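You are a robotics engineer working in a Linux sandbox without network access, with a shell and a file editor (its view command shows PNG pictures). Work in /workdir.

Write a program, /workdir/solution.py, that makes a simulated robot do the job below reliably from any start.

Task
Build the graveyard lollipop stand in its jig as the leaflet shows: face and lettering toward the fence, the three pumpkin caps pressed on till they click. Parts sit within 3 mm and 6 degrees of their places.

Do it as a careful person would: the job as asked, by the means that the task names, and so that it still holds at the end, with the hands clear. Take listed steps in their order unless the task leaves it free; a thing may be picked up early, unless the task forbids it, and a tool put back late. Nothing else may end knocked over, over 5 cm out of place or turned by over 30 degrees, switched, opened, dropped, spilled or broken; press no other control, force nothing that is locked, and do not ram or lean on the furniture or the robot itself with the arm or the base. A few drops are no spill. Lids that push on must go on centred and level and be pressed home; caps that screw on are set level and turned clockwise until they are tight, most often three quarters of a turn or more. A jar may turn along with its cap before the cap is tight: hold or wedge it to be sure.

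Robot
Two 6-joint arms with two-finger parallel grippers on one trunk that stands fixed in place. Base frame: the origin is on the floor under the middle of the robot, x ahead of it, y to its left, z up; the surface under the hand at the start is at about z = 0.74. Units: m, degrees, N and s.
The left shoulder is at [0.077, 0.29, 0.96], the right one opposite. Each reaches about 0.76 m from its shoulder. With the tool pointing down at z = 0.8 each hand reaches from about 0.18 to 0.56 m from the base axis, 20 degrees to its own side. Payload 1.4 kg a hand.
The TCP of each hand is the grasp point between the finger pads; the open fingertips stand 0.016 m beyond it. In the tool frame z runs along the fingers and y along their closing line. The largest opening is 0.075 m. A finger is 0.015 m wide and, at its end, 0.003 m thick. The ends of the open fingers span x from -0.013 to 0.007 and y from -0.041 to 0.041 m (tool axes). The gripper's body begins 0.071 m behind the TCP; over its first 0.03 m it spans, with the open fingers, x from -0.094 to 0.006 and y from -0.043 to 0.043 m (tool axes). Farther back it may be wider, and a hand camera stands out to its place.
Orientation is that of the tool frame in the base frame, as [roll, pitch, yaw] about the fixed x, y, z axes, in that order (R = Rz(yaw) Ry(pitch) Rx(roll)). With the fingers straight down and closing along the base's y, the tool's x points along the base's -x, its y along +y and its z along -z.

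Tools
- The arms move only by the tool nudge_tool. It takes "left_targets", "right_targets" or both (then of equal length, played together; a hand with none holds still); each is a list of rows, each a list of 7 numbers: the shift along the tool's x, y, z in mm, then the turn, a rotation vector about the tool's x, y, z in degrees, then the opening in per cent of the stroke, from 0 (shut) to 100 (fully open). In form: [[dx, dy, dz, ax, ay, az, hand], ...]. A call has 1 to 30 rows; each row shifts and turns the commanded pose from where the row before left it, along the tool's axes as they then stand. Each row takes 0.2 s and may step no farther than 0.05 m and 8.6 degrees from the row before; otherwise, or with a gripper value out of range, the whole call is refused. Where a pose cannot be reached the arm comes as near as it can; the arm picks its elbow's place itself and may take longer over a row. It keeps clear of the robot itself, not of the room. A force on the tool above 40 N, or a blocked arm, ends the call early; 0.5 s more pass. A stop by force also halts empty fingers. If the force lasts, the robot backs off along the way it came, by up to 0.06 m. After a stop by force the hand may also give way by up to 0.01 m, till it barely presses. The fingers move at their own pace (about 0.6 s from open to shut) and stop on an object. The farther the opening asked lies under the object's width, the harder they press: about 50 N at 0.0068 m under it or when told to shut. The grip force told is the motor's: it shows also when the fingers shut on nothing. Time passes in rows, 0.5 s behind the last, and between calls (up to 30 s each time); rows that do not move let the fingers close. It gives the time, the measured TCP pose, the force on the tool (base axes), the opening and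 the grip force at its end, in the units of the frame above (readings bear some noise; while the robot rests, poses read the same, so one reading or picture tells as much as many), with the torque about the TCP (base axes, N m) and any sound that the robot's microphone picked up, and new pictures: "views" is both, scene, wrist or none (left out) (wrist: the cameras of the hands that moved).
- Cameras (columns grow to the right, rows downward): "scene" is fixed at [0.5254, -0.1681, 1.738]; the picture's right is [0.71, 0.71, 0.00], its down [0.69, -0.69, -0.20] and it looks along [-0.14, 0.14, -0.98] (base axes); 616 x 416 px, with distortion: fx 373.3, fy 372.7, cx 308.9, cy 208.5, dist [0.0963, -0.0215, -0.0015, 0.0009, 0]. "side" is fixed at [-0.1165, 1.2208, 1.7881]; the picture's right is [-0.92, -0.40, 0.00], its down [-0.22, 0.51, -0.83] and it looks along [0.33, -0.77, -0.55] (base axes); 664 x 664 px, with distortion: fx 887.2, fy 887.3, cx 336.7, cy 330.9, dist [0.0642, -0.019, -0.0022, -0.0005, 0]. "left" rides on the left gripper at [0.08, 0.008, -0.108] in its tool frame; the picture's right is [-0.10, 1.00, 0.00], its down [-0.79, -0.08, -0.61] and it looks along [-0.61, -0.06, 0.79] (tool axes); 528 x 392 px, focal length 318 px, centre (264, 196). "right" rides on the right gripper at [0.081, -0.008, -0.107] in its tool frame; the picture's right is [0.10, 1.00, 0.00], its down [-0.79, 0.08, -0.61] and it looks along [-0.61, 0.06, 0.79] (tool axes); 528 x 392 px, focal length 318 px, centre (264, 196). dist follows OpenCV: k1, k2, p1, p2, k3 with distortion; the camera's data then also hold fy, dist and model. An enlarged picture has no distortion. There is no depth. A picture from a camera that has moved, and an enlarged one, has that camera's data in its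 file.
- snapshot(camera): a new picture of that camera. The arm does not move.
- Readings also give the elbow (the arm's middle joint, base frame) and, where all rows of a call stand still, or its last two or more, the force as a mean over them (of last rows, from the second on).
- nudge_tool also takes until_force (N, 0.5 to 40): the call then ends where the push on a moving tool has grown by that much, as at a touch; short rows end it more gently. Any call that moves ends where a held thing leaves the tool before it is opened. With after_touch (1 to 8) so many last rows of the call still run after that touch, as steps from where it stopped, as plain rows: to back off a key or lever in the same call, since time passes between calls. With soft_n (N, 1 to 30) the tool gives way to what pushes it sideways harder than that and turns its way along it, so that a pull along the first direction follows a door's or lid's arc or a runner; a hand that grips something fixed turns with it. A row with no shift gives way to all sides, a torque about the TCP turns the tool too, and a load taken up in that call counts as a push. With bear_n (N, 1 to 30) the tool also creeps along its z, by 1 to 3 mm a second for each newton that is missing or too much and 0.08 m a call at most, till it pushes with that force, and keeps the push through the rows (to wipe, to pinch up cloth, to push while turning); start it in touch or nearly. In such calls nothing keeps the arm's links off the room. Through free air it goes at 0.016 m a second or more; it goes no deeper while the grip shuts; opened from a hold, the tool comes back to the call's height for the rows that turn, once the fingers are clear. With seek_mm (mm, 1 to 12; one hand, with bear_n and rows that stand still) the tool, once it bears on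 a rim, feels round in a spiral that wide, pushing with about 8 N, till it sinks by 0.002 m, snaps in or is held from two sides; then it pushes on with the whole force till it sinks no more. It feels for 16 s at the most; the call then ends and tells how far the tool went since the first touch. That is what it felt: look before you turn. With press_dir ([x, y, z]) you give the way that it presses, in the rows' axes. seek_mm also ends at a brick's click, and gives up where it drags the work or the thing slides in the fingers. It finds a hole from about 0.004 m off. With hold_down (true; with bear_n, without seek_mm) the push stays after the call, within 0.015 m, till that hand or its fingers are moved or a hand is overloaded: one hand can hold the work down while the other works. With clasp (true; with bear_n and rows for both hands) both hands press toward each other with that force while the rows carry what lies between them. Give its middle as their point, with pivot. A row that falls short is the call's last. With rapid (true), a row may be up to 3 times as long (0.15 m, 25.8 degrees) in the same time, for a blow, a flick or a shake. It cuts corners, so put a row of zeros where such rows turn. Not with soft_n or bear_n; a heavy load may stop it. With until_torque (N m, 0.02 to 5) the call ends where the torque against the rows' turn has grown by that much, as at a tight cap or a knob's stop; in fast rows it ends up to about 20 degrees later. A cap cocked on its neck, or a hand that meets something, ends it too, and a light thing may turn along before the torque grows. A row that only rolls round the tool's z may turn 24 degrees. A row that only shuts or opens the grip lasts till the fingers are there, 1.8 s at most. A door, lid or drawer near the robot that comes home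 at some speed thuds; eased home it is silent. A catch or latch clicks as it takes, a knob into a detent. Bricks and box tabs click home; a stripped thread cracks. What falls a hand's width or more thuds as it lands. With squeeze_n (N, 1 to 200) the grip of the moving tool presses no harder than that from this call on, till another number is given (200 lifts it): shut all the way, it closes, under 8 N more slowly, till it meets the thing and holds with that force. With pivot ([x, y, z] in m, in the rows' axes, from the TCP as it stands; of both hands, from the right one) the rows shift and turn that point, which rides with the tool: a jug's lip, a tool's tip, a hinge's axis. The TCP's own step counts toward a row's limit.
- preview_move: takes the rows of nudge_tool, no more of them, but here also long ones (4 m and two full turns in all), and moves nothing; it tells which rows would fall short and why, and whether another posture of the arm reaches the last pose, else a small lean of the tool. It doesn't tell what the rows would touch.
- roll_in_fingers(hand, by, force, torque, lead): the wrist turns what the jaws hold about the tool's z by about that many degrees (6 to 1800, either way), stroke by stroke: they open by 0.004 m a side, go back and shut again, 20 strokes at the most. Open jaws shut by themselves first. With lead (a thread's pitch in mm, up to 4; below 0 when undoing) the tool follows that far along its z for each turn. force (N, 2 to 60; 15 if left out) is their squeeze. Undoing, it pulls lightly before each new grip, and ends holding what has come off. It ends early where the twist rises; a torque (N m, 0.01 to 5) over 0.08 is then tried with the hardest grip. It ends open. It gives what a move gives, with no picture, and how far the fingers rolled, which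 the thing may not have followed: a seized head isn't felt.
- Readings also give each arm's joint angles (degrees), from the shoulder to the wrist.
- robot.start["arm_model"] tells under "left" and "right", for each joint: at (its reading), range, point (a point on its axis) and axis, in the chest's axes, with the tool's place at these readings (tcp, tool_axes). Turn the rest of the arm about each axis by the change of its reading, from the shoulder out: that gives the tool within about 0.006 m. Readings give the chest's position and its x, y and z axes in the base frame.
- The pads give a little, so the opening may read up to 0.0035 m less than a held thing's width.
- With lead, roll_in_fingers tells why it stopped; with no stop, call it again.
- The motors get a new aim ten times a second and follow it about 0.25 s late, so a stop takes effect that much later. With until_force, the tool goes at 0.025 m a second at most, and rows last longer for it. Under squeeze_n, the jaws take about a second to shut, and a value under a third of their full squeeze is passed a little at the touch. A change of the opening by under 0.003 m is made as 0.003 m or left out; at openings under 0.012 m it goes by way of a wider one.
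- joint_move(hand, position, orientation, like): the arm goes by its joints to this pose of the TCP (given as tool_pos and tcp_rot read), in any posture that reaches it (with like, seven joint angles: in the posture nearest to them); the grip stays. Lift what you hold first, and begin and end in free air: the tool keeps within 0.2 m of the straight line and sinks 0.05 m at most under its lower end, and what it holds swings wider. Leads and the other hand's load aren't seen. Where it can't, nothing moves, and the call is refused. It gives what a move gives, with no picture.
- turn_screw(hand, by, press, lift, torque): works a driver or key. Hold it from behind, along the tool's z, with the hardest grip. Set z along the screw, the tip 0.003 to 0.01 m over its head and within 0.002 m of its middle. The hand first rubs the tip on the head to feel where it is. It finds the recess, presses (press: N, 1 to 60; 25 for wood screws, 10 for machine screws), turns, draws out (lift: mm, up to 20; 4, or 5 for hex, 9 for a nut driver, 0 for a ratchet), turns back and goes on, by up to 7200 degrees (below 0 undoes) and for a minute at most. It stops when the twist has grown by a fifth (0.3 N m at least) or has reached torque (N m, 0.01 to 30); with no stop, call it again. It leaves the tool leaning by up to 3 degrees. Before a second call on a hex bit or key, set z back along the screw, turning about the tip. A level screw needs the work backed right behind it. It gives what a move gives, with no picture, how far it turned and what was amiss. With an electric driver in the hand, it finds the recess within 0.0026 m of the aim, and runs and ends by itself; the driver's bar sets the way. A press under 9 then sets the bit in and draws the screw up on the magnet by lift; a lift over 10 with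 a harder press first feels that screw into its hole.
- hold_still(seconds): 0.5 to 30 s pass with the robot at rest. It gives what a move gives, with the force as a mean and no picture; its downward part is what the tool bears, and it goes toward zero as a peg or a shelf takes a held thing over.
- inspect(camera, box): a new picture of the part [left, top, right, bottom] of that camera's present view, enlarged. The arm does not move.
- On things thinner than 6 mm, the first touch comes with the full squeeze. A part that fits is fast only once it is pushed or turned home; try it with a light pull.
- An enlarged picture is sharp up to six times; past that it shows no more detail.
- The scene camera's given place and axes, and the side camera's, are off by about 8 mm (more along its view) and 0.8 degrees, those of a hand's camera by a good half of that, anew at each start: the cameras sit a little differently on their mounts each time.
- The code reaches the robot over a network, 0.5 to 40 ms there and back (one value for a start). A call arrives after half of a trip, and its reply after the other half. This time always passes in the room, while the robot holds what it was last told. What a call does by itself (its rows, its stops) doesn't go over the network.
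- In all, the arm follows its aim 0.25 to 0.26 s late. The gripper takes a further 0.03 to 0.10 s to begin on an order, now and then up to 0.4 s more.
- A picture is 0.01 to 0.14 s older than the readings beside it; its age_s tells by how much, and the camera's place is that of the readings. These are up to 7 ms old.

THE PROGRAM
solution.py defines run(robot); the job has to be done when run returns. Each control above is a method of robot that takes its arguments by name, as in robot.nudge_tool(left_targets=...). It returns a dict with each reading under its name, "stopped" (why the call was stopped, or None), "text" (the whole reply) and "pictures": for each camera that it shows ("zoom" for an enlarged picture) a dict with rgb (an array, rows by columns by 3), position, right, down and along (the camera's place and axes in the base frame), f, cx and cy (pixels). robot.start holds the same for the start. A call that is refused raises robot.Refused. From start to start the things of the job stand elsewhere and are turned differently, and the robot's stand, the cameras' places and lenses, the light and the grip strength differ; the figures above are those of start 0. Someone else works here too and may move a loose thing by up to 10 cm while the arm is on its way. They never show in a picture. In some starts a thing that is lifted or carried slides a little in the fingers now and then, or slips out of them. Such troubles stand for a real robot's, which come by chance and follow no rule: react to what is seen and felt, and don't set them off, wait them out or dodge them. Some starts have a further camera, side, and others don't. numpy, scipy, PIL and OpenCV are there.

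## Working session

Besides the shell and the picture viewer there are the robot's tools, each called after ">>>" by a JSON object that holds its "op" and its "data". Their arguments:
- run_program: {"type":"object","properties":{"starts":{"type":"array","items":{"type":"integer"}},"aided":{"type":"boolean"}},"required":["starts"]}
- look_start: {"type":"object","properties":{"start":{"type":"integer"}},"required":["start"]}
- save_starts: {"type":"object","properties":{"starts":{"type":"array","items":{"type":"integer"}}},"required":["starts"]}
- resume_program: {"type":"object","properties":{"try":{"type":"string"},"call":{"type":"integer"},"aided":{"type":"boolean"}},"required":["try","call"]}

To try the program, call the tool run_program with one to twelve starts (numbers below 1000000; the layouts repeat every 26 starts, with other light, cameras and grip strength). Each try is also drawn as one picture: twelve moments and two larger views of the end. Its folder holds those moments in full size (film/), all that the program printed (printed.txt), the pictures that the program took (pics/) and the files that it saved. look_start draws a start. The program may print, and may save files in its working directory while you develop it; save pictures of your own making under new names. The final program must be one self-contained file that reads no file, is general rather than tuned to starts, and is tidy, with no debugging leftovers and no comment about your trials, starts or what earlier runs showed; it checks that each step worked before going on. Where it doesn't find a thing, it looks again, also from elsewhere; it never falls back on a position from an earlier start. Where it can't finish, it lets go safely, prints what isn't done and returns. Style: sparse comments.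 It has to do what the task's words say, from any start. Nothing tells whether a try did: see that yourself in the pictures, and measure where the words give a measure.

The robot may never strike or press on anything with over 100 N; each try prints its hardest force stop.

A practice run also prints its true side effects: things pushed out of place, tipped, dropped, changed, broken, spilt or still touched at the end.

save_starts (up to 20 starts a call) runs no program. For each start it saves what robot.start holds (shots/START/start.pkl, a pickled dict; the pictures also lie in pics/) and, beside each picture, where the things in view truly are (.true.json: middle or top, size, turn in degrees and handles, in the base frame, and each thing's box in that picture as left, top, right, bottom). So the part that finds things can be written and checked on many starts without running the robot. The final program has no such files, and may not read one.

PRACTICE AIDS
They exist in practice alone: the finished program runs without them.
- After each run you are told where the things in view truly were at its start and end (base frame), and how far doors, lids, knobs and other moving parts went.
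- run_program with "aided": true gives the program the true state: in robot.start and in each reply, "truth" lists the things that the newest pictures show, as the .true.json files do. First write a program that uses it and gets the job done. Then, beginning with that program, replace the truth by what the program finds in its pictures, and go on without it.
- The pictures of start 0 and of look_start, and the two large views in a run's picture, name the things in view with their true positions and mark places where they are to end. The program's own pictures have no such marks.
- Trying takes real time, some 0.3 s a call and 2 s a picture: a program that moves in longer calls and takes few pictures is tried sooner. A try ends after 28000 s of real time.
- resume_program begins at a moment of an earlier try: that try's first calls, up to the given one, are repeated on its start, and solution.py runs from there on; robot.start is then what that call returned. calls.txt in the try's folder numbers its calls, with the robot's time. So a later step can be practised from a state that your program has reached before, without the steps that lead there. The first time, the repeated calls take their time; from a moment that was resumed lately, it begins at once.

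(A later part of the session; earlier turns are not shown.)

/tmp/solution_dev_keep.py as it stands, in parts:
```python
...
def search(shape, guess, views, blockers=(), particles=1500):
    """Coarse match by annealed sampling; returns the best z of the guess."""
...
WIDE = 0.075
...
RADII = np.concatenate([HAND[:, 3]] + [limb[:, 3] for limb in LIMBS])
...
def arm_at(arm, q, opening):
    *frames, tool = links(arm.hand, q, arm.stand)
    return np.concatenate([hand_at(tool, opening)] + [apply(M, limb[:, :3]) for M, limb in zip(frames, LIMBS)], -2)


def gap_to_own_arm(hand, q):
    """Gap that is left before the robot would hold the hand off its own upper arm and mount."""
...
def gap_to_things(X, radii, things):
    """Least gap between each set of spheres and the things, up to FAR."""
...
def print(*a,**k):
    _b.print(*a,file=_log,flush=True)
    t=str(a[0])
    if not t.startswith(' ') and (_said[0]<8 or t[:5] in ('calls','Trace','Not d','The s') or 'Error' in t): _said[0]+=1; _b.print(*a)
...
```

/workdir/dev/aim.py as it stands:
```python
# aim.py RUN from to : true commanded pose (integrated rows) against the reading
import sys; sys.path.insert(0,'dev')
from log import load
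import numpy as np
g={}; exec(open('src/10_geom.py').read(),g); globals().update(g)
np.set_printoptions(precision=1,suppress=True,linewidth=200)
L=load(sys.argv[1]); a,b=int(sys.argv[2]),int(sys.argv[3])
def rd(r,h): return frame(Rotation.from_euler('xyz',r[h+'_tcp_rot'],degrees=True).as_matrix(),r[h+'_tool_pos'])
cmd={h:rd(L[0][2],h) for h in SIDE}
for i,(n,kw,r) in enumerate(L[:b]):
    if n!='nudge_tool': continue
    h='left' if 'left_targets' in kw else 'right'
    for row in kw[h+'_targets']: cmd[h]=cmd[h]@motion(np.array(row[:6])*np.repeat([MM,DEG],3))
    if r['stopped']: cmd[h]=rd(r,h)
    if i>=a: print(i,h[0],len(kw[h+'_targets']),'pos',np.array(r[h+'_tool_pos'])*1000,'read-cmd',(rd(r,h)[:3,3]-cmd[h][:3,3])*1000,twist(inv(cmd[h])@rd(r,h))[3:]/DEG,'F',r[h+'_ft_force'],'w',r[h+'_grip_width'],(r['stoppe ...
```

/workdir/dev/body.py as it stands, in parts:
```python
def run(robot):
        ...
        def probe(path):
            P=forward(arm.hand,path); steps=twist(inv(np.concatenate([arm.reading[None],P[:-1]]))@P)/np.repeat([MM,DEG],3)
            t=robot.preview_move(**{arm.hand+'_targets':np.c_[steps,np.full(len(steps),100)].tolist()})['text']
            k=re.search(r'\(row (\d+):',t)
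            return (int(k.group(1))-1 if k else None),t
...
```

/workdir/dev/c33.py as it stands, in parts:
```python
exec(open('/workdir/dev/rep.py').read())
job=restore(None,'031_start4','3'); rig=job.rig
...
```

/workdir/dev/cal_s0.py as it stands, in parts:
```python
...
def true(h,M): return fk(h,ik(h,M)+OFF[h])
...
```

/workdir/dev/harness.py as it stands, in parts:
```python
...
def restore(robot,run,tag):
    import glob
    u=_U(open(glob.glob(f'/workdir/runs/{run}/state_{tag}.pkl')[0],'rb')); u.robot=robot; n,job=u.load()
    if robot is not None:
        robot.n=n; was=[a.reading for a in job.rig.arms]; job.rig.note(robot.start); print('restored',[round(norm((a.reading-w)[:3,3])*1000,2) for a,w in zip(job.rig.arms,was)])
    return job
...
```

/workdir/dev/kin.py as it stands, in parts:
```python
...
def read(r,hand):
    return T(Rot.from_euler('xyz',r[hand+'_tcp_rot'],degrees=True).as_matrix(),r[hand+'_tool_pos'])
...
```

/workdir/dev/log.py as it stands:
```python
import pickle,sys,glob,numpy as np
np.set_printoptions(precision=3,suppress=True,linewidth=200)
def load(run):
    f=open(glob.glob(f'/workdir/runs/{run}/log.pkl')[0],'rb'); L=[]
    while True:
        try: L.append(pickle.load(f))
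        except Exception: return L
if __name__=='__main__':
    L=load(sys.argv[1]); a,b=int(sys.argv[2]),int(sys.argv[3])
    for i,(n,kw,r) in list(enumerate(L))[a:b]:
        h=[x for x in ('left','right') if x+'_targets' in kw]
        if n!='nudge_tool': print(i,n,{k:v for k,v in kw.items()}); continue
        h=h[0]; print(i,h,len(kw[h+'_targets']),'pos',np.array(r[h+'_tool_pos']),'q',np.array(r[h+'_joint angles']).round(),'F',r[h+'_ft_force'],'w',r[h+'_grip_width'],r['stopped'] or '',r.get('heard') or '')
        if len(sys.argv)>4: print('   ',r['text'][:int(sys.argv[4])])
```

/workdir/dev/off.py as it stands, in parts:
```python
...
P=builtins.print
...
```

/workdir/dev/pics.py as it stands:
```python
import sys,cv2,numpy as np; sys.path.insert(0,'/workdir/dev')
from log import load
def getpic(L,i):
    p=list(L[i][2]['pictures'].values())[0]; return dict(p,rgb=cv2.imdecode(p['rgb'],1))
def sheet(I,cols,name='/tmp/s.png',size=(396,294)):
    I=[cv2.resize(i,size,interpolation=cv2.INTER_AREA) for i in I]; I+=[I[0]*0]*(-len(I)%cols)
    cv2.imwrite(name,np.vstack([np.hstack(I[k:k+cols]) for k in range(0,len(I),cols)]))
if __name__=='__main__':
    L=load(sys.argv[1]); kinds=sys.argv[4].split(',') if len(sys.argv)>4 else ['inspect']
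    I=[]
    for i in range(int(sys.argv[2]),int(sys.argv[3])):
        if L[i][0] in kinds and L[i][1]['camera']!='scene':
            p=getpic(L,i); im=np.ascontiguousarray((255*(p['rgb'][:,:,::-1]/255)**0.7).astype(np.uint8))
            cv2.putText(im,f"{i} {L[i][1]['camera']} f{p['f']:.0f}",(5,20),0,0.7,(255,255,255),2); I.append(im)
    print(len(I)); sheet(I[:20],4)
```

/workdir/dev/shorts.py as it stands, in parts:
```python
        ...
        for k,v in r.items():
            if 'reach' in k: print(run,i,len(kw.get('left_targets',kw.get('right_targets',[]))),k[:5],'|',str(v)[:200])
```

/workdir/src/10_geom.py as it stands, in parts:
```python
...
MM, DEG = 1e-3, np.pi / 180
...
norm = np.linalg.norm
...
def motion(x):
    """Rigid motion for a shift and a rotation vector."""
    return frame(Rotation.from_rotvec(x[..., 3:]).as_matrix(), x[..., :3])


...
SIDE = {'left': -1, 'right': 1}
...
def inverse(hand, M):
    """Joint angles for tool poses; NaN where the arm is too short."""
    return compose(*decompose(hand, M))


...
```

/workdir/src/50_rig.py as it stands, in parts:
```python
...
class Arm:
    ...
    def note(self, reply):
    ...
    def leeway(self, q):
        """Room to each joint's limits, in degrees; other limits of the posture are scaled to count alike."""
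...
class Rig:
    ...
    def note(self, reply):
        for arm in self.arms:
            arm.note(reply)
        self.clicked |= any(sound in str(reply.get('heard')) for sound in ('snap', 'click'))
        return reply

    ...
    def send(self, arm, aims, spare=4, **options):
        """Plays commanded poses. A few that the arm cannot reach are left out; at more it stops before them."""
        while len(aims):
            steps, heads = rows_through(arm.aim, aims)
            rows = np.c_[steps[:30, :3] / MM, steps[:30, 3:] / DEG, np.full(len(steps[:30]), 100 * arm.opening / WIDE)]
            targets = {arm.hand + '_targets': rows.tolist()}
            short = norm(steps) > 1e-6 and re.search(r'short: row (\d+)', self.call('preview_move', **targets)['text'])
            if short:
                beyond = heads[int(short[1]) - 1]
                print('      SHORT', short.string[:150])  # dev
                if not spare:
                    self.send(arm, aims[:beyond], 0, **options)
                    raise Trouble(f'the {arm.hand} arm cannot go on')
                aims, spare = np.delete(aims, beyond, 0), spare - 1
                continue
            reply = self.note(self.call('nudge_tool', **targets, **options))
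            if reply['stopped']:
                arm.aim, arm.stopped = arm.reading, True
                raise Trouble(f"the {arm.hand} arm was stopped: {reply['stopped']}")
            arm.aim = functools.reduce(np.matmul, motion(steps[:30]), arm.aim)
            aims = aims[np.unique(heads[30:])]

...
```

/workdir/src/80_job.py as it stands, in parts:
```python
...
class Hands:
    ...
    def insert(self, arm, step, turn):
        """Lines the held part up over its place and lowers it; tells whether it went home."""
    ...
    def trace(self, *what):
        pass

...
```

```bash
cd /workdir && cat > dev/trials.py <<'EOF'
import sys,glob,re,numpy as np
T=[]
for f in sorted(glob.glob(f'runs/{sys.argv[1]}*/trace.txt')):
    for l in open(f):
        if 'TRIAL' not in l: continue
        w=l.split(); d=dict(run=f.split('/')[1][4:],kind=w[1],go=int(w[2]),hand=w[3],ok=w[-1]=='True')
        for k,v in re.findall(r'(\w+) (\[[^\]]*\]|-?[\d.]+)',l.split(w[3],1)[1]):
            d[k]=np.array(v.strip('[]').split(),float) if v[0]=='[' else float(v)
        d['up']=np.linalg.norm(d['lean1'])<1.5; T.append(d)
if __name__=='__main__':
    print(len(T),np.mean([d['up'] for d in T]))
    def by(name,fn):
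        G={}
        for d in T: G.setdefault(fn(d),[]).append(d)
        print(name,'  '.join(f"{k}: {sum(d['up'] for d in g)}/{len(g)} (away {sum(d['lean1'][0]>1.5 for d in g)} tow {sum(d['lean1'][0]<-1.5 for d in g)})" for k,g in sorted(G.items())))
    by('h',lambda d:d['h']); by('sq',lambda d:d['sq']); by('go0',lambda d:d['go']==0); by('span',lambda d:d['span']); by('run',lambda d:d['run'])
    by('height',lambda d:int(np.digitize(d['off'][2],[0.6,1.2,2,3])))
    by('tilt',lambda d:int(d['tilt']//15*15)); by('lean0',lambda d:int(np.digitize(d['lean0'][0],[-0.8,-0.4,0,0.4,0.8])))
    by('inz',lambda d:int(np.digitize(d['in'][2],[2,6,9,12])))
EOF
python3 dev/trials.py 034; grep -h TRIAL runs/034_start14/trace.txt runs/034_start9/trace.txt | sed -E 's/ +/ /g; s/TRIAL //; s/span //' | cut -c1-220 | head -48
```

```text
138 0.2463768115942029
h -1.0: 7/47 (away 28 tow 11)  0.8: 12/50 (away 25 tow 9)  2.5: 15/41 (away 19 tow 2)
sq 1.0: 11/40 (away 19 tow 6)  3.0: 15/62 (away 34 tow 9)  10.0: 8/36 (away 19 tow 7)
go0 False: 30/119 (away 61 tow 20)  True: 4/19 (away 11 tow 2)
span 26.0: 34/138 (away 72 tow 22)
run start10: 8/30 (away 16 tow 6)  start14: 5/22 (away 11 tow 4)  start15: 7/21 (away 13 tow 1)  start6: 9/33 (away 18 tow 3)  start9: 5/32 (away 14 tow 8)
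height 0: 14/65 (away 37 tow 11)  1: 5/18 (away 8 tow 2)  2: 7/20 (away 11 tow 1)  3: 5/14 (away 5 tow 3)  4: 3/21 (away 11 tow 5)
tilt 30: 5/15 (away 6 tow 2)  45: 4/24 (away 14 tow 4)  60: 15/55 (away 30 tow 8)  75: 10/43 (away 21 tow 8)  90: 0/1 (away 1 tow 0)
lean0 0: 0/2 (away 0 tow 1)  1: 2/11 (away 6 tow 3)  2: 9/27 (away 10 tow 7)  3: 18/57 (away 27 tow 7)  4: 5/31 (away 20 tow 4)  5: 0/10 (away 9 tow 0)
inz 0: 7/32 (away 14 tow 7)  1: 4/24 (away 17 tow 2)  2: 13/40 (away 21 tow 4)  3: 8/27 (away 11 tow 7)  4: 2/15 (away 9 tow 2)
 yellow 0 left 26 w 25.0 28.5 tilt 70 ctilt -1 h 0.8 sq 3 off [-0.4 0.4 0.2] foot [ 0.4 -0.4] in [-0.7 -0.5 9.7] moved [-0.5 -0.4 -1.4] dF [ 0.1 -1.4 -0.8] lean0 [-0.5 0.5] lean1 [ 4.2 -0.5] True
 yellow 1 left 26 w 25.0 27.9 tilt 73 ctilt -1 h 2.5 sq 3 off [ 0.2 -0.1 2. ] foot [ 0.8 -0. ] in [-1.4 -0.5 9.6] moved [ 0.3 -0.2 0.4] dF [1.3 0.8 0.5] lean0 [-0.4 -0. ] lean1 [-0. -0.2] True
 yellow 2 left 26 w 24.7 27.7 tilt 73 ctilt -2 h 2.5 sq 10 off [-0.3 0.2 3. ] foot [-0.4 0.3] in [-3.3 -0.7 9.6] moved [0.1 0.4 0.3] dF [1.1 0.4 0.5] lean0 [ 0.1 -0. ] lean1 [ 3.4 -0.6] True
 yellow 3 left 26 w 25.1 28.1 tilt 77 ctilt -2 h 0.8 sq 3 off [0. 0.1 0.2] foot [-0.4 -0.5] in [-4.7 -1. 10.2] moved [ 0.1 -0.3 -0. ] dF [-0.4 0.9 -0.9] lean0 [0.2 0.4] lean1 [3.9 1. ] True
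 yellow 4 left 26 w 25.0 28.2 tilt 81 ctilt -1 h 0.8 sq 1 off [ 0.3 -0. 2.3] foot [ 0.5 -0.8] in [-4.4 -0.8 9.5] moved [ 0.3 -0.2 -0.1] dF [ 1.2 1.3 -0.3] lean0 [-0.2 0.5] lean1 [-5. 1.2] True
 yellow 5 left 26 w 25.0 27.9 tilt 76 ctilt 0 h 2.5 sq 1 off [-0.8 0.3 0.2] foot [-0.5 0.2] in [-1.5 -1.3 10.3] moved [ 0. -0.2 -0.1] dF [-0.5 0.6 -0.3] lean0 [-0.1 0.1] lean1 [-1.3 0.9] True
 yellow 6 left 26 w 25.0 27.9 tilt 75 ctilt 2 h 2.5 sq 3 off [0.2 0.5 3.2] foot [0.4 0.4] in [-1.3 -0.1 10.5] moved [ 0. -0.1 -0.3] dF [-0.1 -0.2 -1.6] lean0 [-0.1 0.1] lean1 [-4.9 1.1] True
 yellow 7 left 26 w 24.7 27.7 tilt 70 ctilt 3 h -1.0 sq 10 off [-0.2 -0.1 0.4] foot [-0.8 0.1] in [-1.3 0.2 10.9] moved [ 0.1 -0.3 0.1] dF [ 0.3 0.6 -0.3] lean0 [ 0.3 -0.1] lean1 [ 4.6 -0.9] True
 yellow 8 left 26 w 24.8 28.1 tilt 75 ctilt 1 h 0.8 sq 1 off [-0.1 -0.3 0.2] foot [ 0.1 -0.3] in [ 0.4 -1. 10.1] moved [-0. -0.1 -0.1] dF [-0.9 0.4 -0.3] lean0 [-0.1 0. ] lean1 [ 0.1 -0.4] True
 purple 0 right 26 w 26.3 29.3 tilt 72 ctilt -24 h 2.5 sq 3 off [-0.1 0.3 0.4] foot [-0.4 0.4] in [-0.9 -1.1 7.8] moved [ 0.3 -0.6 0.9] dF [ 1. -2.3 0.2] lean0 [ 0.2 -0.1] lean1 [-1.2 -1.3] True
 purple 1 right 26 w 26.3 29.3 tilt 68 ctilt -25 h 0.8 sq 3 off [-0.8 -0.3 0.4] foot [-0.3 -0.2] in [ 0.4 -1.3 4.9] moved [ 0.3 -0.5 1.1] dF [-0.9 -0.4 0.5] lean0 [-0.3 -0. ] lean1 [ 3.5 -1.1] True
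 purple 2 right 26 w 26.3 30.0 tilt 74 ctilt -27 h -1.0 sq 1 off [ 0.6 -0.7 0.4] foot [ 0.1 -0.7] in [ 1.9 -1.3 4.3] moved [-0.6 0. -1.3] dF [-0.9 -0.4 -1.4] lean0 [0.3 0. ] lean1 [-3.3 0.1] True
 purple 3 right 26 w 26.3 29.3 tilt 69 ctilt -29 h 0.8 sq 10 off [-0.3 0.2 0.3] foot [-0.2 0.4] in [ 4.5 -0.9 4.3] moved [-0.4 0.7 -0.9] dF [ 0.2 0. -0.8] lean0 [-0.1 -0.1] lean1 [2.4 0.8] True
 purple 4 right 26 w 26.3 29.4 tilt 72 ctilt -28 h 0.8 sq 10 off [ 0.6 -0. 0.3] foot [0.4 0.1] in [ 3.3 -0.7 6.4] moved [0. 0. 0.1] dF [-1.2 -0.6 0.8] lean0 [ 0.1 -0.1] lean1 [3. 0.6] True
 purple 5 right 26 w 26.3 29.3 tilt 75 ctilt -26 h 2.5 sq 3 off [-0.5 -0.2 2.2] foot [0.3 0.1] in [ 2.7 -0.7 6.6] moved [ 0.5 -0.4 1.2] dF [-0.2 0.4 0.7] lean0 [-0.5 -0.2] lean1 [-0.4 -0.7] True
 purple 6 right 26 w 26.1 29.1 tilt 70 ctilt -26 h 2.5 sq 3 off [-1.3 -0.4 1.9] foot [-0. -0.2] in [ 4.9 -1.2 1.5] moved [0.2 0.2 0.1] dF [0.2 1. 0.4] lean0 [-0.8 -0.1] lean1 [ 3.2 -0.3] True
 purple 7 right 26 w 26.3 29.3 tilt 74 ctilt -25 h 0.8 sq 3 off [-0.1 0.3 1. ] foot [-0.1 -0.1] in [ 3.3 -0.4 2.4] moved [ 0.1 -0.1 -0. ] dF [ 0.8 -1.2 0.2] lean0 [-0. 0.3] lean1 [3. 0.8] True
 purple 8 right 26 w 25.7 28.7 tilt 77 ctilt -23 h 2.5 sq 10 off [0.1 0.5 1.5] foot [-0.5 0.4] in [ 0.7 -0.5 3.1] moved [-0.6 -0.2 -0.2] dF [-0.3 0.2 -1.1] lean0 [0.4 0. ] lean1 [ 3.6 -0.7] True
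 red 0 right 26 w 24.8 28.5 tilt 71 ctilt 0 h -1.0 sq 3 off [0.5 0. 0.3] foot [ 0.5 -0.1] in [-0.1 -0.8 6.8] moved [-0. -0.1 0.3] dF [1.3 0.7 1.1] lean0 [0. 0.1] lean1 [ 4.4 -1.2] True
 red 1 right 26 w 25.0 27.9 tilt 76 ctilt 0 h -1.0 sq 1 off [ 0.4 0.2 -0. ] foot [ 0. -0.1] in [-0.6 -0.9 6.7] moved [ 0.1 0. -0. ] dF [ 1.5 -1.4 -0.2] lean0 [0.2 0.2] lean1 [0.9 0.5] True
 red 2 right 26 w 24.6 27.6 tilt 78 ctilt 0 h 0.8 sq 10 off [ 0.5 -0.8 4.5] foot [ 0.4 -0.5] in [-1.7 -0.6 7.5] moved [ 0.5 -0.1 0.6] dF [0.5 0.1 1. ] lean0 [ 0.1 -0.2] lean1 [0.1 0.2] True
 red 3 right 26 w 24.7 27.7 tilt 85 ctilt -3 h -1.0 sq 3 off [ 0.1 -0.7 13.7] foot [0.9 1.4] in [ 1.7 -0.5 9.7] moved [0.3 0. 0.2] dF [-0.6 -1.7 1.5] lean0 [-0.5 -1.3] lean1 [-3.2 -2.5] True
 yellow 0 left 26 w 24.8 27.3 tilt 81 ctilt 0 h 0.8 sq 3 off [-0.7 -0.7 2.1] foot [ 0.3 -0.5] in [-0.7 -0.6 8.6] moved [0.3 0.1 0. ] dF [-1.2 -0.1 -0.1] lean0 [-0.6 -0.2] lean1 [2.5 0.2] True
 yellow 1 left 26 w 24.8 27.7 tilt 84 ctilt 0 h 0.8 sq 10 off [ 0.3 -0.1 0.8] foot [ 1. -0.4] in [-3.9 -0.8 9.3] moved [-0. -0.1 -0.1] dF [-0.8 0.4 -0.1] lean0 [-0.5 0.2] lean1 [-1.6 -0.3] True
 yellow 2 left 26 w 24.4 28.1 tilt 85 ctilt -1 h -1.0 sq 10 off [-0.1 -0.5 0.2] foot [ 0.5 -0.2] in [-4.6 -1. 15. ] moved [ 0.1 -0.1 0.1] dF [-0.3 0.7 -1.1] lean0 [-0.4 -0.2] lean1 [3.1 1.6] True
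 yellow 3 left 26 w 24.8 27.7 tilt 88 ctilt 1 h 2.5 sq 1 off [-0.3 0. 3.1] foot [0.9 0.1] in [-5.5 -1.2 16.1] moved [0. 0. 0.] dF [ 0.3 0.5 -0.3] lean0 [-0.8 -0. ] lean1 [2.7 0. ] True
 yellow 4 left 26 w 24.6 28.6 tilt 92 ctilt 3 h 2.5 sq 10 off [ 0.5 -0.4 8.4] foot [1.3 0.1] in [-2.9 -2.7 16. ] moved [-0.2 0.2 0. ] dF [-0.1 -0.4 0. ] lean0 [-0.5 -0.3] lean1 [6.4 0.1] True
 yellow 0 left 26 w 24.8 28.3 tilt 62 ctilt 1 h -1.0 sq 3 off [0.4 0.3 0.1] foot [ 0.7 -0.2] in [-1. 1.8 1.5] moved [ 0.4 0.2 -0.2] dF [-0.2 -0.9 -0.6] lean0 [-0.2 0.3] lean1 [-4.8 1.2] True
 yellow 1 left 26 w 25.0 27.9 tilt 55 ctilt 2 h 0.8 sq 1 off [-1.7 -0.5 0.8] foot [-0.4 0.4] in [1.3 1.1 0.5] moved [ 0.4 -0.3 0.8] dF [ 1.3 -0.1 0.6] lean0 [-0.8 -0.6] lean1 [-1.1 -1. ] True
 yellow 2 left 26 w 25.0 27.9 tilt 54 ctilt 0 h 0.8 sq 1 off [0.5 0.1 1. ] foot [ 0.4 -0.3] in [ 1. -0.2 1.8] moved [ 0. -0.1 -0.1] dF [-0.3 0.4 -0.3] lean0 [0.1 0.3] lean1 [0.7 1.4] True
 yellow 3 left 26 w 25.0 27.9 tilt 54 ctilt 2 h 0.8 sq 1 off [-0.2 -0.5 0.2] foot [-0.3 -0.1] in [-1.6 0.8 1.3] moved [0.3 0.3 0.4] dF [ 0.7 -0.1 -1.1] lean0 [ 0. -0.3] lean1 [ 0.3 -1.3] True
 yellow 4 left 26 w 25.0 29.0 tilt 57 ctilt 1 h -1.0 sq 1 off [ 0.9 -0.8 0.1] foot [ 0.3 -0.5] in [-3. 1.5 2.2] moved [-0.1 1. -0.3] dF [-0.8 -0.7 -0.4] lean0 [ 0.4 -0.2] lean1 [ 4.6 -1.3] True
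 yellow 5 left 26 w 25.2 28.1 tilt 59 ctilt -1 h 2.5 sq 1 off [-1.8 0.9 0.3] foot [-0.3 -0. ] in [-3.6 1.2 1.8] moved [-0.4 -0.3 -0.4] dF [0.6 0.9 0. ] lean0 [-0.9 0.6] lean1 [-1.3 0.9] True
 yellow 6 left 26 w 24.8 27.7 tilt 58 ctilt -1 h -1.0 sq 10 off [ 0.1 -0.1 0.2] foot [ 0.3 -0.5] in [-3.4 1.6 1.2] moved [0. 0.3 0.1] dF [ 0.3 -0.3 -0.7] lean0 [-0.1 0.3] lean1 [-4.4 0.8] True
 yellow 7 left 26 w 25.0 27.9 tilt 55 ctilt 0 h -1.0 sq 1 off [0.1 0.2 0.1] foot [0.1 0.1] in [-2.8 1.1 2. ] moved [-0. 0.1 0. ] dF [0.4 0. 0. ] lean0 [0. 0.1] lean1 [ 2.2 -0.9] True
 yellow 8 left 26 w 24.8 27.7 tilt 59 ctilt -1 h 2.5 sq 10 off [-0.2 0.1 2.3] foot [-0.8 0.1] in [-6.3 0.9 4.8] moved [ 0.6 -0.1 0.6] dF [ 1.1 1.5 -1.2] lean0 [ 0.3 -0. ] lean1 [ 4.8 -0.9] True
 purple 0 left 26 w 25.8 29.0 tilt 32 ctilt 16 h 2.5 sq 3 off [ 0.4 -0.4 2.6] foot [-0.6 0.4] in [-1.1 -0.8 12.4] moved [0. 0.5 2.2] dF [0.1 0.3 0. ] lean0 [ 0.6 -0.5] lean1 [2.3 1.9] True
 purple 1 left 26 w 25.8 29.0 tilt 38 ctilt 19 h -1.0 sq 3 off [ 1.6 -0.5 0.2] foot [ 1.3 -0.4] in [ 1.1 -1.4 11.9] moved [0.2 0.7 0.6] dF [-0.1 -0.5 -0.5] lean0 [ 0.2 -0.1] lean1 [3.8 0.2] True
 purple 2 left 26 w 26.0 29.2 tilt 43 ctilt 19 h 0.8 sq 1 off [1.3 0.2 0.6] foot [-0.4 -0.5] in [ 0.7 -1.6 12.2] moved [-0.2 0.3 0.7] dF [ 0.3 -2.6 -1.2] lean0 [1.1 0.4] lean1 [-1.4 1.8] True
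 purple 3 left 26 w 25.8 28.8 tilt 42 ctilt 20 h -1.0 sq 3 off [-0.9 1.4 0.4] foot [-2.1 1.8] in [ 0.1 -1.4 10.6] moved [ 0.3 -0.5 -1.2] dF [0.7 0.5 0.7] lean0 [ 0.8 -0.3] lean1 [ 5.9 -1.3] True
 purple 4 left 26 w 25.4 28.6 tilt 48 ctilt 20 h 0.8 sq 10 off [0.4 0.2 0.9] foot [-0.1 0.5] in [-1.1 -1.3 11.6] moved [-0.4 -0. 0.9] dF [ 1. -1.4 -0.7] lean0 [ 0.3 -0.2] lean1 [-4.1 0.4] True
 purple 5 left 26 w 26.0 29.0 tilt 43 ctilt 18 h 2.5 sq 3 off [-1.4 0.7 1.4] foot [-1.9 0.9] in [-1.8 -1.1 10.3] moved [-0.1 -0.8 -1.6] dF [-0.7 -0.8 -0.6] lean0 [ 0.3 -0.1] lean1 [-0.8 0.1] True
 purple 6 left 26 w 26.0 29.0 tilt 42 ctilt 16 h 0.8 sq 3 off [-0.6 0.9 2.1] foot [-1.7 0.8] in [-5.1 -0.8 7.4] moved [-0.1 -0.6 -1. ] dF [-0.7 -1.4 -0.6] lean0 [0.7 0.1] lean1 [-3.4 -0.2] True
 purple 7 left 26 w 25.6 28.8 tilt 39 ctilt 15 h -1.0 sq 10 off [-0.6 2. 0.4] foot [-1.8 2.3] in [-6.1 -0.8 8. ] moved [-0.2 -0.3 -0.2] dF [0.3 2. 0.3] lean0 [ 0.7 -0.2] lean1 [-3. -0.9] True
 purple 8 left 26 w 26.0 29.2 tilt 36 ctilt 12 h 2.5 sq 1 off [-0.1 0. 3. ] foot [-1.1 0.6] in [-7.3 -0.4 7.6] moved [ 0.5 -0.6 -1.2] dF [-0.9 0.2 -0.5] lean0 [ 0.7 -0.4] lean1 [ 0.9 -1. ] True
 red 0 right 26 w 25.2 29.2 tilt 60 ctilt 0 h 0.8 sq 3 off [-0.1 -0.1 0.3] foot [-0.4 -0.4] in [0.5 0.8 1.8] moved [ 0.2 -0.1 -0.5] dF [-0.3 -1.2 -0.1] lean0 [0.2 0.2] lean1 [ 3.5 -0.5] True
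 red 1 right 26 w 25.2 28.1 tilt 64 ctilt 0 h 2.5 sq 10 off [-0.2 0.5 1.7] foot [-0.5 0.2] in [-2.7 0.5 0.5] moved [-0.1 -0.6 1.4] dF [-0.2 -0.6 0.5] lean0 [0.2 0.1] lean1 [ 3.5 -0.1] True
 red 2 right 26 w 25.4 28.6 tilt 71 ctilt 0 h -1.0 sq 1 off [ 0.9 -0.8 0.6] foot [-1.8 -3.5] in [-5.7 0.5 -0.3] moved [-0.3 0.3 -0.7] dF [0.1 0.4 1.5] lean0 [1.7 1.7] lean1 [4.4 1.7] True
```

```bash
cd /workdir && python3 - <<'EOF'
import json,glob
f=glob.glob('shots/0/pics/*scene*.true.json')[0]
d=json.load(open(f)); print(d.keys())
for t in d['things']:
    if 'yellow' in t['name'] or 'loll' not in t['name'] and 'post' not in t['name'] and 'cap' not in t['name'] and 'stone' not in t['name']: print(t)
for k in d:
    if k!='things': print(k,str(d[k])[:1500])
print(open('start0/pics/000_scene.json').read()[:1200])
EOF
ls start0 start0/pics runs/032_start27 | head -40 | tr '\n' ' '
python3 - <<'EOF'
import sys; sys.argv=['x','034']; __name__='m'
exec(open('/workdir/dev/trials.py').read().replace("'runs/","'/workdir/runs/").replace("split('/')[1]","split('/')[3]"))
for lo,hi in ((-3,-0.5),(-0.5,-0.1),(-0.1,0.3),(0.3,0.6),(0.6,3)):
    g=[d for d in T if lo<d['foot'][0]<=hi and d['off'][2]<4]
    print(lo,hi,len(g),sorted(round(d['lean1'][0],1) for d in g))
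EOF
```

```text
dict_keys(['time_s', 'things'])
{'name': 'pegged tree half', 'centre': [0.513, -0.289, 0.816], 'size': [0.084, 0.009, 0.143], 'yaw': -101.0, 'tilt': 0, 'foot_top_z': [0.745, 0.888], 'box': [252, 302, 285, 326]}
{'name': 'forked tree half', 'centre': [0.579, -0.302, 0.817], 'size': [0.084, 0.009, 0.142], 'yaw': -101.0, 'tilt': 0, 'foot_top_z': [0.746, 0.888], 'box': [270, 327, 302, 352]}
{'name': 'plywood ghost', 'centre': [0.452, -0.236, 0.796], 'size': [0.058, 0.009, 0.103], 'yaw': -101.0, 'tilt': 0, 'foot_top_z': [0.745, 0.848], 'box': [258, 270, 280, 287]}
{'name': 'fence rail', 'centre': [0.33, -0.042, 0.756], 'size': [0.244, 0.02, 0.009], 'yaw': -118.0, 'tilt': 0, 'foot_top_z': [0.752, 0.761], 'box': [296, 176, 335, 195]}
{'name': 'yellow ball lollipop', 'centre': [0.2, 0.219, 0.748], 'size': [0.026, 0.026, 0.103], 'yaw': -161.0, 'tilt': 83, 'foot_top_z': [0.726, 0.77], 'box': [318, 81, 334, 110]}
time_s 0.0
{"position": [0.5254, -0.1681, 1.738], "right": [0.7091, 0.7051, 0.0], "down": [0.6904, -0.6943, -0.203], "along": [-0.1431, 0.1439, -0.9792], "f": 373.3, "cx": 308.9, "cy": 208.5, "fy": 372.7, "dist": [0.0963, -0.0215, -0.0015, 0.0009, 0], "model": "radial", "age_s": 0.054}
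runs/032_start27: calls.txt edges.pkl film film.png fit_028_post.jpg fit_029_post.jpg fit_030_post.jpg fit_031_post.jpg fit_032_post.jpg fit_033_post.jpg fit_034_post.jpg fit_035_post.jpg fit_038_pegged.jpg fit_039_pegged.jpg fit_040_pegged.jpg fit_043_pegged.jpg fit_046_pegged.jpg fit_049_pegged.jpg fit_052_pegged.jpg fit_054_forked.jpg fit_055_forked.jpg fit_056_forked.jpg fit_057_forked.jpg fit_058_forked.jpg fit_059_forked.jpg fit_062_pegged.jpg fit_063_forked.jpg fit_066_pegged.jpg fit_067_forked.jpg fit_069_base.jpg fit_070_pegged.jpg fit_071_forked.jpg fit_073_base.jpg fit_074_pegged.jpg fit_075_forked.jpg fit_078_pegged.jpg fit_079_forked.jpg fit_081_yellow.jpg fit_082_yellow.jpg -3 -0.5 32 [np.float64(-3.4), np.float64(-3.1), np.float64(-3.0), np.float64(-1.9), np.float64(-1.3), np.float64(-0.8), np.float64(-0.6), np.float64(-0.5), np.float64(-0.4), np.float64(-0.4), np.float64(0.5), np.float64(0.5), np.float64(0.6), np.float64(0.9), np.float64(2.3), np.float64(3.2), np.float64(3.5), np.float64(3.6), np.float64(3.8), np.float64(3.8), np.float64(3.9), np.float64(3.9), np.float64(4.0), np.float64(4.2), np.float64(4.3), np.float64(4.4), np.float64(4.6), np.float64(4.6), np.float64(4.8), np.float64(4.9), np.float64(5.0), np.float64(5.9)]
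-0.5 -0.1 41 [np.float64(-4.7), np.float64(-4.1), np.float64(-3.2), np.float64(-2.2), np.float64(-1.5), np.float64(-1.4), np.float64(-1.3), np.float64(-1.2), np.float64(-1.1), np.float64(-0.8), np.float64(-0.3), np.float64(0.1), np.float64(0.2), np.float64(0.2), np.float64(0.3), np.float64(0.3), np.float64(0.4), np.float64(2.3), np.float64(2.4), np.float64(2.8), np.float64(2.9), np.float64(3.0), np.float64(3.2), np.float64(3.2), np.float64(3.2), np.float64(3.3), np.float64(3.4), np.float64(3.5), np.float64(3.5), np.float64(3.5), np.float64(3.5), np.float64(3.5), np.float64(3.6), np.float64(3.7), np.float64(3.8), np.float64(3.9), np.float64(4.2), np.float64(4.3), np.float64(4.5), np.float64(4.7), np.float64(4.7)]
-0.1 0.3 33 [np.float64(-4.7), np.float64(-4.4), np.float64(-3.5), np.float64(-3.3), np.float64(-3.3), np.float64(-3.1), np.float64(-1.2), np.float64(-0.5), np.float64(-0.4), np.float64(-0.3), np.float64(-0.3), np.float64(-0.2), np.float64(-0.2), np.float64(-0.2), np.float64(0.0), np.float64(0.1), np.float64(0.9), np.float64(1.1), np.float64(2.2), np.float64(2.5), np.float64(2.7), np.float64(3.1), np.float64(3.1), np.float64(3.2), np.float64(3.4), np.float64(3.5), np.float64(3.8), np.float64(3.9), np.float64(4.0), np.float64(4.5), np.float64(4.5), np.float64(4.6), np.float64(4.6)]
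0.3 0.6 13 [np.float64(-5.0), np.float64(-4.9), np.float64(-0.6), np.float64(0.7), np.float64(0.8), np.float64(1.0), np.float64(1.3), np.float64(2.9), np.float64(3.0), np.float64(3.1), np.float64(3.1), np.float64(4.2), np.float64(4.4)]
0.6 3 8 [np.float64(-4.8), np.float64(-1.6), np.float64(-0.0), np.float64(2.7), np.float64(3.0), np.float64(3.3), np.float64(3.6), np.float64(3.8)]
```

```bash
cd /workdir && grep -n -A7 "TRIAL red 2" runs/034_start14/trace.txt | grep -v " fit " | cut -c1-150; grep -E "plumb|TRIAL|\[[0-9]+\]|^red" runs/034_start14/trace.txt | sed -n '/TRIAL red 2/,+14p' | cut -c1-130; python3 - <<'EOF'
import sys; sys.path.insert(0,'dev')
from log import load
L=load('034_start14')
for i,(n,kw,r) in enumerate(L):
    if n=='nudge_tool' and 'squeeze_n' in kw and i>900: print(i,kw['squeeze_n'],end='; ')
EOF
```

```text
261:    TRIAL red 2 right span 26 w 24.6 27.6 tilt 78 ctilt 0 h 0.8 sq 10 off [ 0.5 -0.8  4.5] foot [ 0.4 -0.5] in [-1.7 -0.6  7.5] moved [ 0.5 -0.1  
263-    plumb [3.3 2.2 1.4] [-0.7  0.8  0.5  0.6  2.8 60.2] F [-0.5 -0.7  2.6] w 24.7 
266-    plumb [0.6 1.7 7.9] [-0.5  1.7  7.   0.4  0.6 60.5] F [-1.  -1.1  4.3] w 24.7 
    TRIAL red 2 right span 26 w 24.6 27.6 tilt 78 ctilt 0 h 0.8 sq 10 off [ 0.5 -0.8  4.5] foot [ 0.4 -0.5] in [-1.7 -0.6  7.5] mo
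    plumb [3.3 2.2 1.4] [-0.7  0.8  0.5  0.6  2.8 60.2] F [-0.5 -0.7  2.6] w 24.7 
    plumb [0.6 1.7 7.9] [-0.5  1.7  7.   0.4  0.6 60.5] F [-1.  -1.1  4.3] w 24.7 
    plumb [1.1 0.9 9.6] [ 0.2 -0.1  8.6 -0.2  0.9 61.4] F [-1.6 -0.8  7.3] w 24.7 
    plumb [ 0.7 -0.2 14.7] [-0.7  1.5 13.7  1.5  0.2 61.7] F [-6.1 -0.7 10.3] w 24.7 
    TRIAL red 3 right span 26 w 24.7 27.7 tilt 85 ctilt -3 h -1.0 sq 3 off [ 0.1 -0.7 13.7] foot [0.9 1.4] in [ 1.7 -0.5  9.7] mov
red: the red has slipped out
  [1185] recover 
  [1186] let_go right w 0.0 F [-1.8  1.3  5.6]
  [1205] survey lost: []
  [1205] examine red [50. 36. 70.] tilt 0
908 10; 991 40; 1045 3; 1058 1; 1090 10; 1134 3; 1178 10; 
```

```bash
cd /workdir && python3 dev/aim.py 034_start14 1122 1182 | cut -c1-170; python3 dev/pics.py 034_start14 1138 1176 inspect
```

```text
1122 r 3 pos [646.2 -48.4 858.6] read-cmd [ 2.9 -1.7  6.7] [ 0.  -0.7 -0. ] F [-1.0, -1.0, 2.0] w 0.0276  
1131 r 8 pos [647.5 -47.5 859.5] read-cmd [ 3.8 -1.4  8.4] [ 0.2 -0.8 -0.4] F [0.7, 0.6, 2.2] w 0.0276  
1133 r 8 pos [647.1 -48.3 860.1] read-cmd [ 5.9 -1.4 14.8] [ 0.6 -1.5 -1.1] F [-1.9, -0.6, 2.5] w 0.0276  
1134 r 3 pos [647.1 -48.1 860.3] read-cmd [ 5.9 -1.2 15. ] [ 0.6 -1.5 -1.1] F [-0.3, -0.6, 2.2] w 0.0247  
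1143 r 13 pos [643.4 -48.7 865.9] read-cmd [ 6.3  0.5 21.7] [ 0.6 -2.  -1. ] F [0.0, 0.3, 4.7] w 0.0247  
1151 r 17 pos [644.  -50.5 867. ] read-cmd [ 7.9  0.5 30.7] [ 0.4 -2.5 -0.3] F [-2.9, -0.5, 6.9] w 0.0247  
1159 r 18 pos [643.2 -51.  870.8] read-cmd [ 8.7  1.2 44.1] [ 0.4 -3.7 -0.9] F [-5.0, -1.4, 11.3] w 0.0247  
1166 r 3 pos [643.4 -50.7 870.9] read-cmd [ 8.9  1.5 44.2] [ 0.5 -3.7 -0.9] F [-5.5, -1.2, 11.3] w 0.0277  
1175 r 9 pos [641.2 -52.7 873. ] read-cmd [ 6.   3.5 32.3] [-0.  -3.1 -1.3] F [-4.7, -1.4, 7.7] w 0.0277  
1177 r 8 pos [642.7 -53.7 872.9] read-cmd [ 6.   5.8 34. ] [-0.  -3.6 -2.1] F [-2.4, 0.3, 6.3] w 0.0277  
1178 r 3 pos [642.9 -53.6 872.7] read-cmd [ 6.2  5.9 33.8] [-0.  -3.6 -2. ] F [-1.8, 0.1, 5.9] w 0.0  
10
```

View /tmp/s.png

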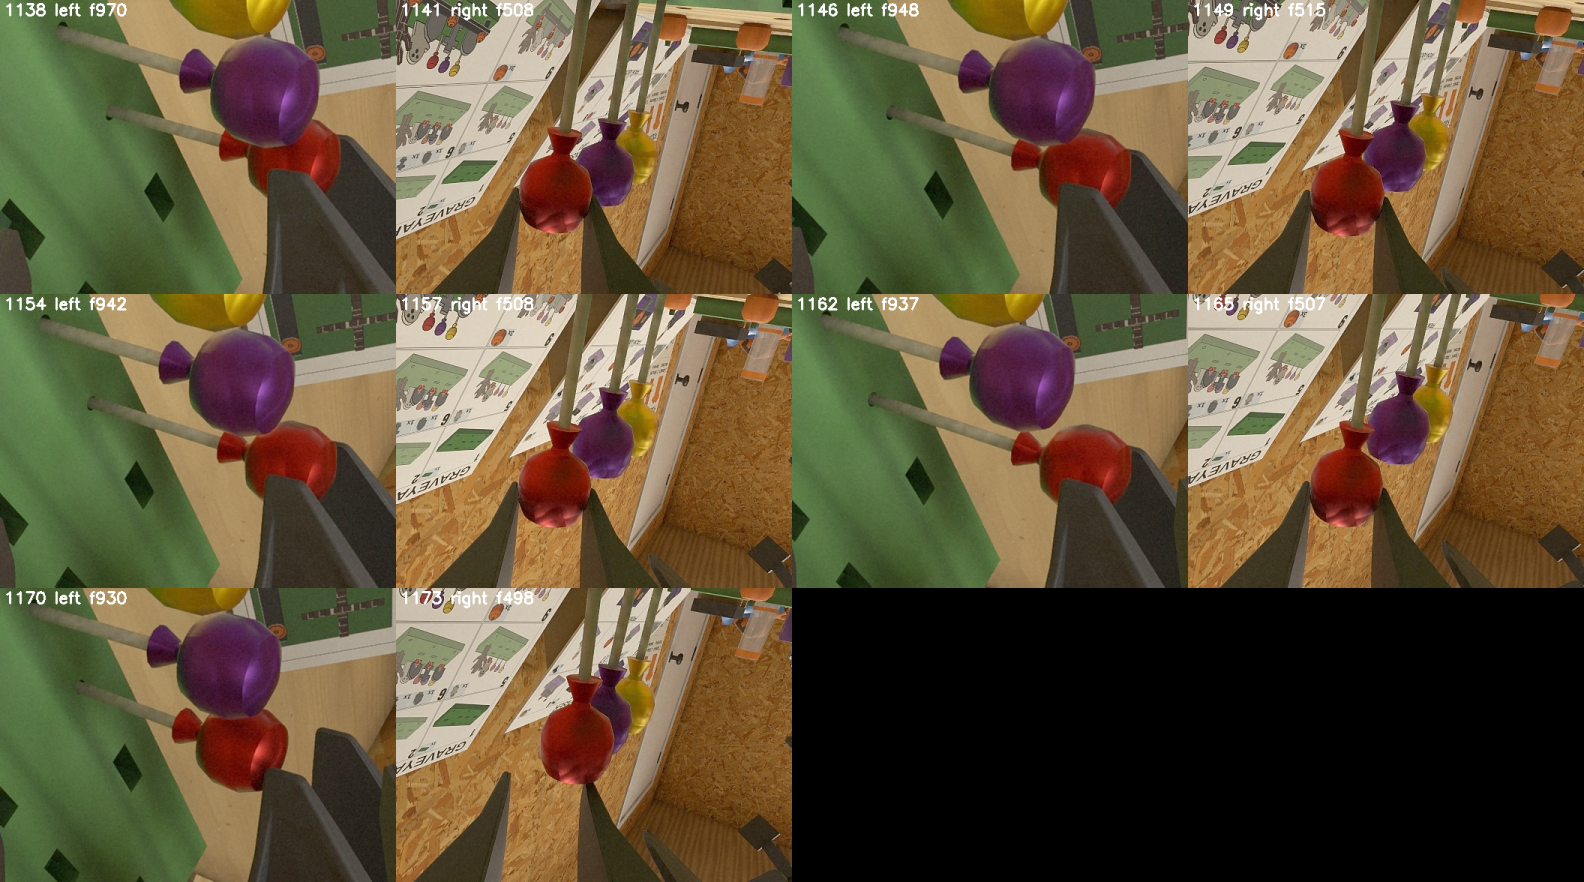

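```bash
cd /workdir && cat > /tmp/gap2.py <<'EOF'
exec(open('/workdir/dev/rep.py').read())
import re
for run in ('034_start10','034_start15','031_start7'):
    L=load(run)
    arms={h:Arm(h) for h in SIDE}
    aim={}
    for h in SIDE: arms[h].note(L[0][2]); aim[h]=arms[h].reading
    job=restore(None,run,'2'); body=job.rig.things[:3]
    done=False
    for i,(n,kw,r) in enumerate(L):
        if n not in ('nudge_tool','preview_move'): continue
        h='left' if 'left_targets' in kw else 'right'
        rows=np.array(kw[h+'_targets'])
        poses=[];M=aim[h]
        for row in rows: M=M@motion(row[:6]*np.repeat([MM,DEG],3)); poses.append(M)
        if "robot's body" in r['text'] and not done:
            done=True
            k=int(re.search(r'\(row (\d+)',r['text'])[1])
            q=inverse(h,np.array(poses))[k-4:k+3]
            X=arm_at(arms[h],q,WIDE)
            P(run,i,h,k,'cmd-read',((aim[h]-arms[h].reading)[:3,3]*1000).round()); P(np.c_[q,np.array(poses)[k-4:k+3,:3,3]*1000,gap_to_things(X,RADII,body)*1000,gap_to_own_arm(h,q)*1000,arms[h].leeway(q).min(1)].round())
        if n=='nudge_tool':
            aim[h]=M
            for a in arms.values(): a.note(r)
            if r['stopped']: aim[h]=arms[h].reading
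    del L
EOF
python3 /tmp/gap2.py; sed -n '/def mount/,/def jacobian/p' src/10_geom.py | head -60; grep -n "Q_LOW\|STRAIGHT =" src/10_geom.py
```

```text
034_start10 1666 right 24 cmd-read [  5. -25. -36.]
[[   6.  -41.  132.   50.   85.    0.  266. -265. 1001.   25.   21.   22.]
 [   7.  -46.  133.   56.   89.    2.  240. -274.  997.   25.    6.   10.]
 [   8.  -51.  134.   61.   93.    4.  214. -284.  992.   25.   -7.   -7.]
 [   9.  -55.  135.   67.   97.    7.  188. -294.  986.   25.  -18.  -22.]
 [   9.  -55.  135.   67.   97.    7.  188. -294.  986.   25.  -18.  -22.]
 [   9.  -56.  137.   66.   96.    6.  189. -293.  983.   25.  -21.  -25.]
 [   9.  -54.  134.   68.   97.    8.  186. -295.  989.   25.  -16.  -19.]]
034_start15 1223 left 30 cmd-read [-11.  -2. -29.]
[[-13. -25. 145.  17.  77.  -4. 338. 331. 922.  25.  51.  30.]
 [-17. -29. 147.  23.  74.  -8. 311. 336. 916.  25.  27.  28.]
 [-22. -32. 149.  28.  71. -12. 284. 339. 909.  25.   5.   8.]
 [-27. -36. 151.  34.  67. -17. 257. 340. 902.  25. -15. -17.]]
031_start7 1008 left 26 cmd-read [ -76.   41. -190.]
[[ 37.  26. 123.  55. 108.  98. 241. 178. 788.  20. 114.  20.]
 [ 37.  25. 126.  55. 107.  99. 222. 187. 789.   5.  97.  19.]
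 [ 38.  24. 129.  56. 106.  99. 203. 195. 791.  -7.  78.  19.]
 [ 39.  23. 132.  57. 105. 100. 184. 203. 794. -17.  59.  18.]
 [ 39.  23. 132.  57. 105. 100. 184. 203. 794. -17.  59.  18.]
 [ 39.  22. 133.  56. 104. 100. 181. 203. 794. -19.  56.  18.]
 [ 39.  24. 131.  58. 106. 101. 186. 203. 793. -15.  60.  17.]]
def mount(hand):
    return np.array([0.06, -0.3 * SIDE[hand], 0.96])


def links(hand, q, stand=np.eye(4)):
    """Frames of upper arm, forearm, wrist and tool."""
    s = SIDE[hand]
    q = np.moveaxis(np.asarray(q, float), -1, 0)
    upper = stand @ frame(None, mount(hand)) @ rz(s * q[0]) @ shift(SHOULDER) @ ry(q[1])
    fore = upper @ shift(z=UPPER) @ ry(q[2])
    wrist = fore @ shift(-CRANK, 0, FORE) @ ry(q[3])
    tool = wrist @ shift(z=WRIST) @ rx(s * (q[4] - 90)) @ rz(s * q[5]) @ shift(ASIDE, 0, REACH)
    return upper, fore, wrist, tool


def forward(hand, q, stand=np.eye(4)):
    return links(hand, q, stand)[3]


def decompose(hand, M):
    """For tool poses: first joint, slope and length of the line from shoulder to wrist, pitch, last two joints."""
    s = SIDE[hand]
    w = apply(M, [-ASIDE, 0, -REACH]) - mount(hand)
    turn = np.arctan2(w[..., 1], w[..., 0]) / DEG
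    R = rz(-turn) @ M
    lean = np.arcsin(np.clip(-R[..., 1, 2], -1, 1)) / DEG
    pitch = np.arctan2(R[..., 0, 2], R[..., 2, 2]) / DEG % 360
    R = rx(-lean) @ ry(-pitch) @ R
    roll = np.arctan2(R[..., 1, 0], R[..., 0, 0]) / DEG
    u = np.hypot(w[..., 0], w[..., 1]) - SHOULDER - WRIST * np.sin(pitch * DEG)
    v = w[..., 2] - WRIST * np.cos(pitch * DEG)
    return s * turn, np.arctan2(u, v), np.hypot(u, v), pitch, 90 + s * lean, s * roll


def compose(first, slope, length, pitch, fifth, sixth):
    k = (length ** 2 - UPPER ** 2 - LOWER ** 2) / (2 * UPPER * LOWER)
    bend = np.arccos(np.where(np.abs(k) <= 1, k, np.nan))
    lift = (slope - np.arctan2(LOWER * np.sin(bend), UPPER + LOWER * np.cos(bend))) / DEG
    elbow = bend / DEG + STRAIGHT
    return np.stack([first, lift, elbow, pitch - lift - elbow, fifth, sixth], -1)


def inverse(hand, M):
    """Joint angles for tool poses; NaN where the arm is too short."""
    return compose(*decompose(hand, M))


def displaced(hand, q, by, sign=1):
    """Joint angles with the tool shifted. Along a nearly straight arm the shift fades away."""
    first, slope, length, *rest = decompose(hand, frame(None, sign * by) @ forward(hand, q))
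    before = np.sqrt(UPPER ** 2 + LOWER ** 2 + 2 * UPPER * LOWER * np.cos((q[..., 2] - STRAIGHT) * DEG))
    soft = 2 * MM + 0.7 * np.maximum(by[..., 0], 0)
    slack = soft * np.log1p(np.expm1((UPPER + LOWER - before) / soft) * np.exp((before - length) / soft))
    return compose(first, slope, UPPER + LOWER - np.maximum(slack, 1e-9), *rest)


def wrist_radius(q):
    """How far the wrist stands before the first joint's axis."""
    leans = np.cumsum(q[..., 1:4], -1) - (0, STRAIGHT, 0)
    return SHOULDER + np.sin(leans * DEG) @ (UPPER, LOWER, WRIST)
155:Q_LOW = np.array([-148.0, -88, 2, -88, 2, -118])
158:LOWER, STRAIGHT = np.hypot(FORE, CRANK), np.arctan2(CRANK, FORE) / DEG
```

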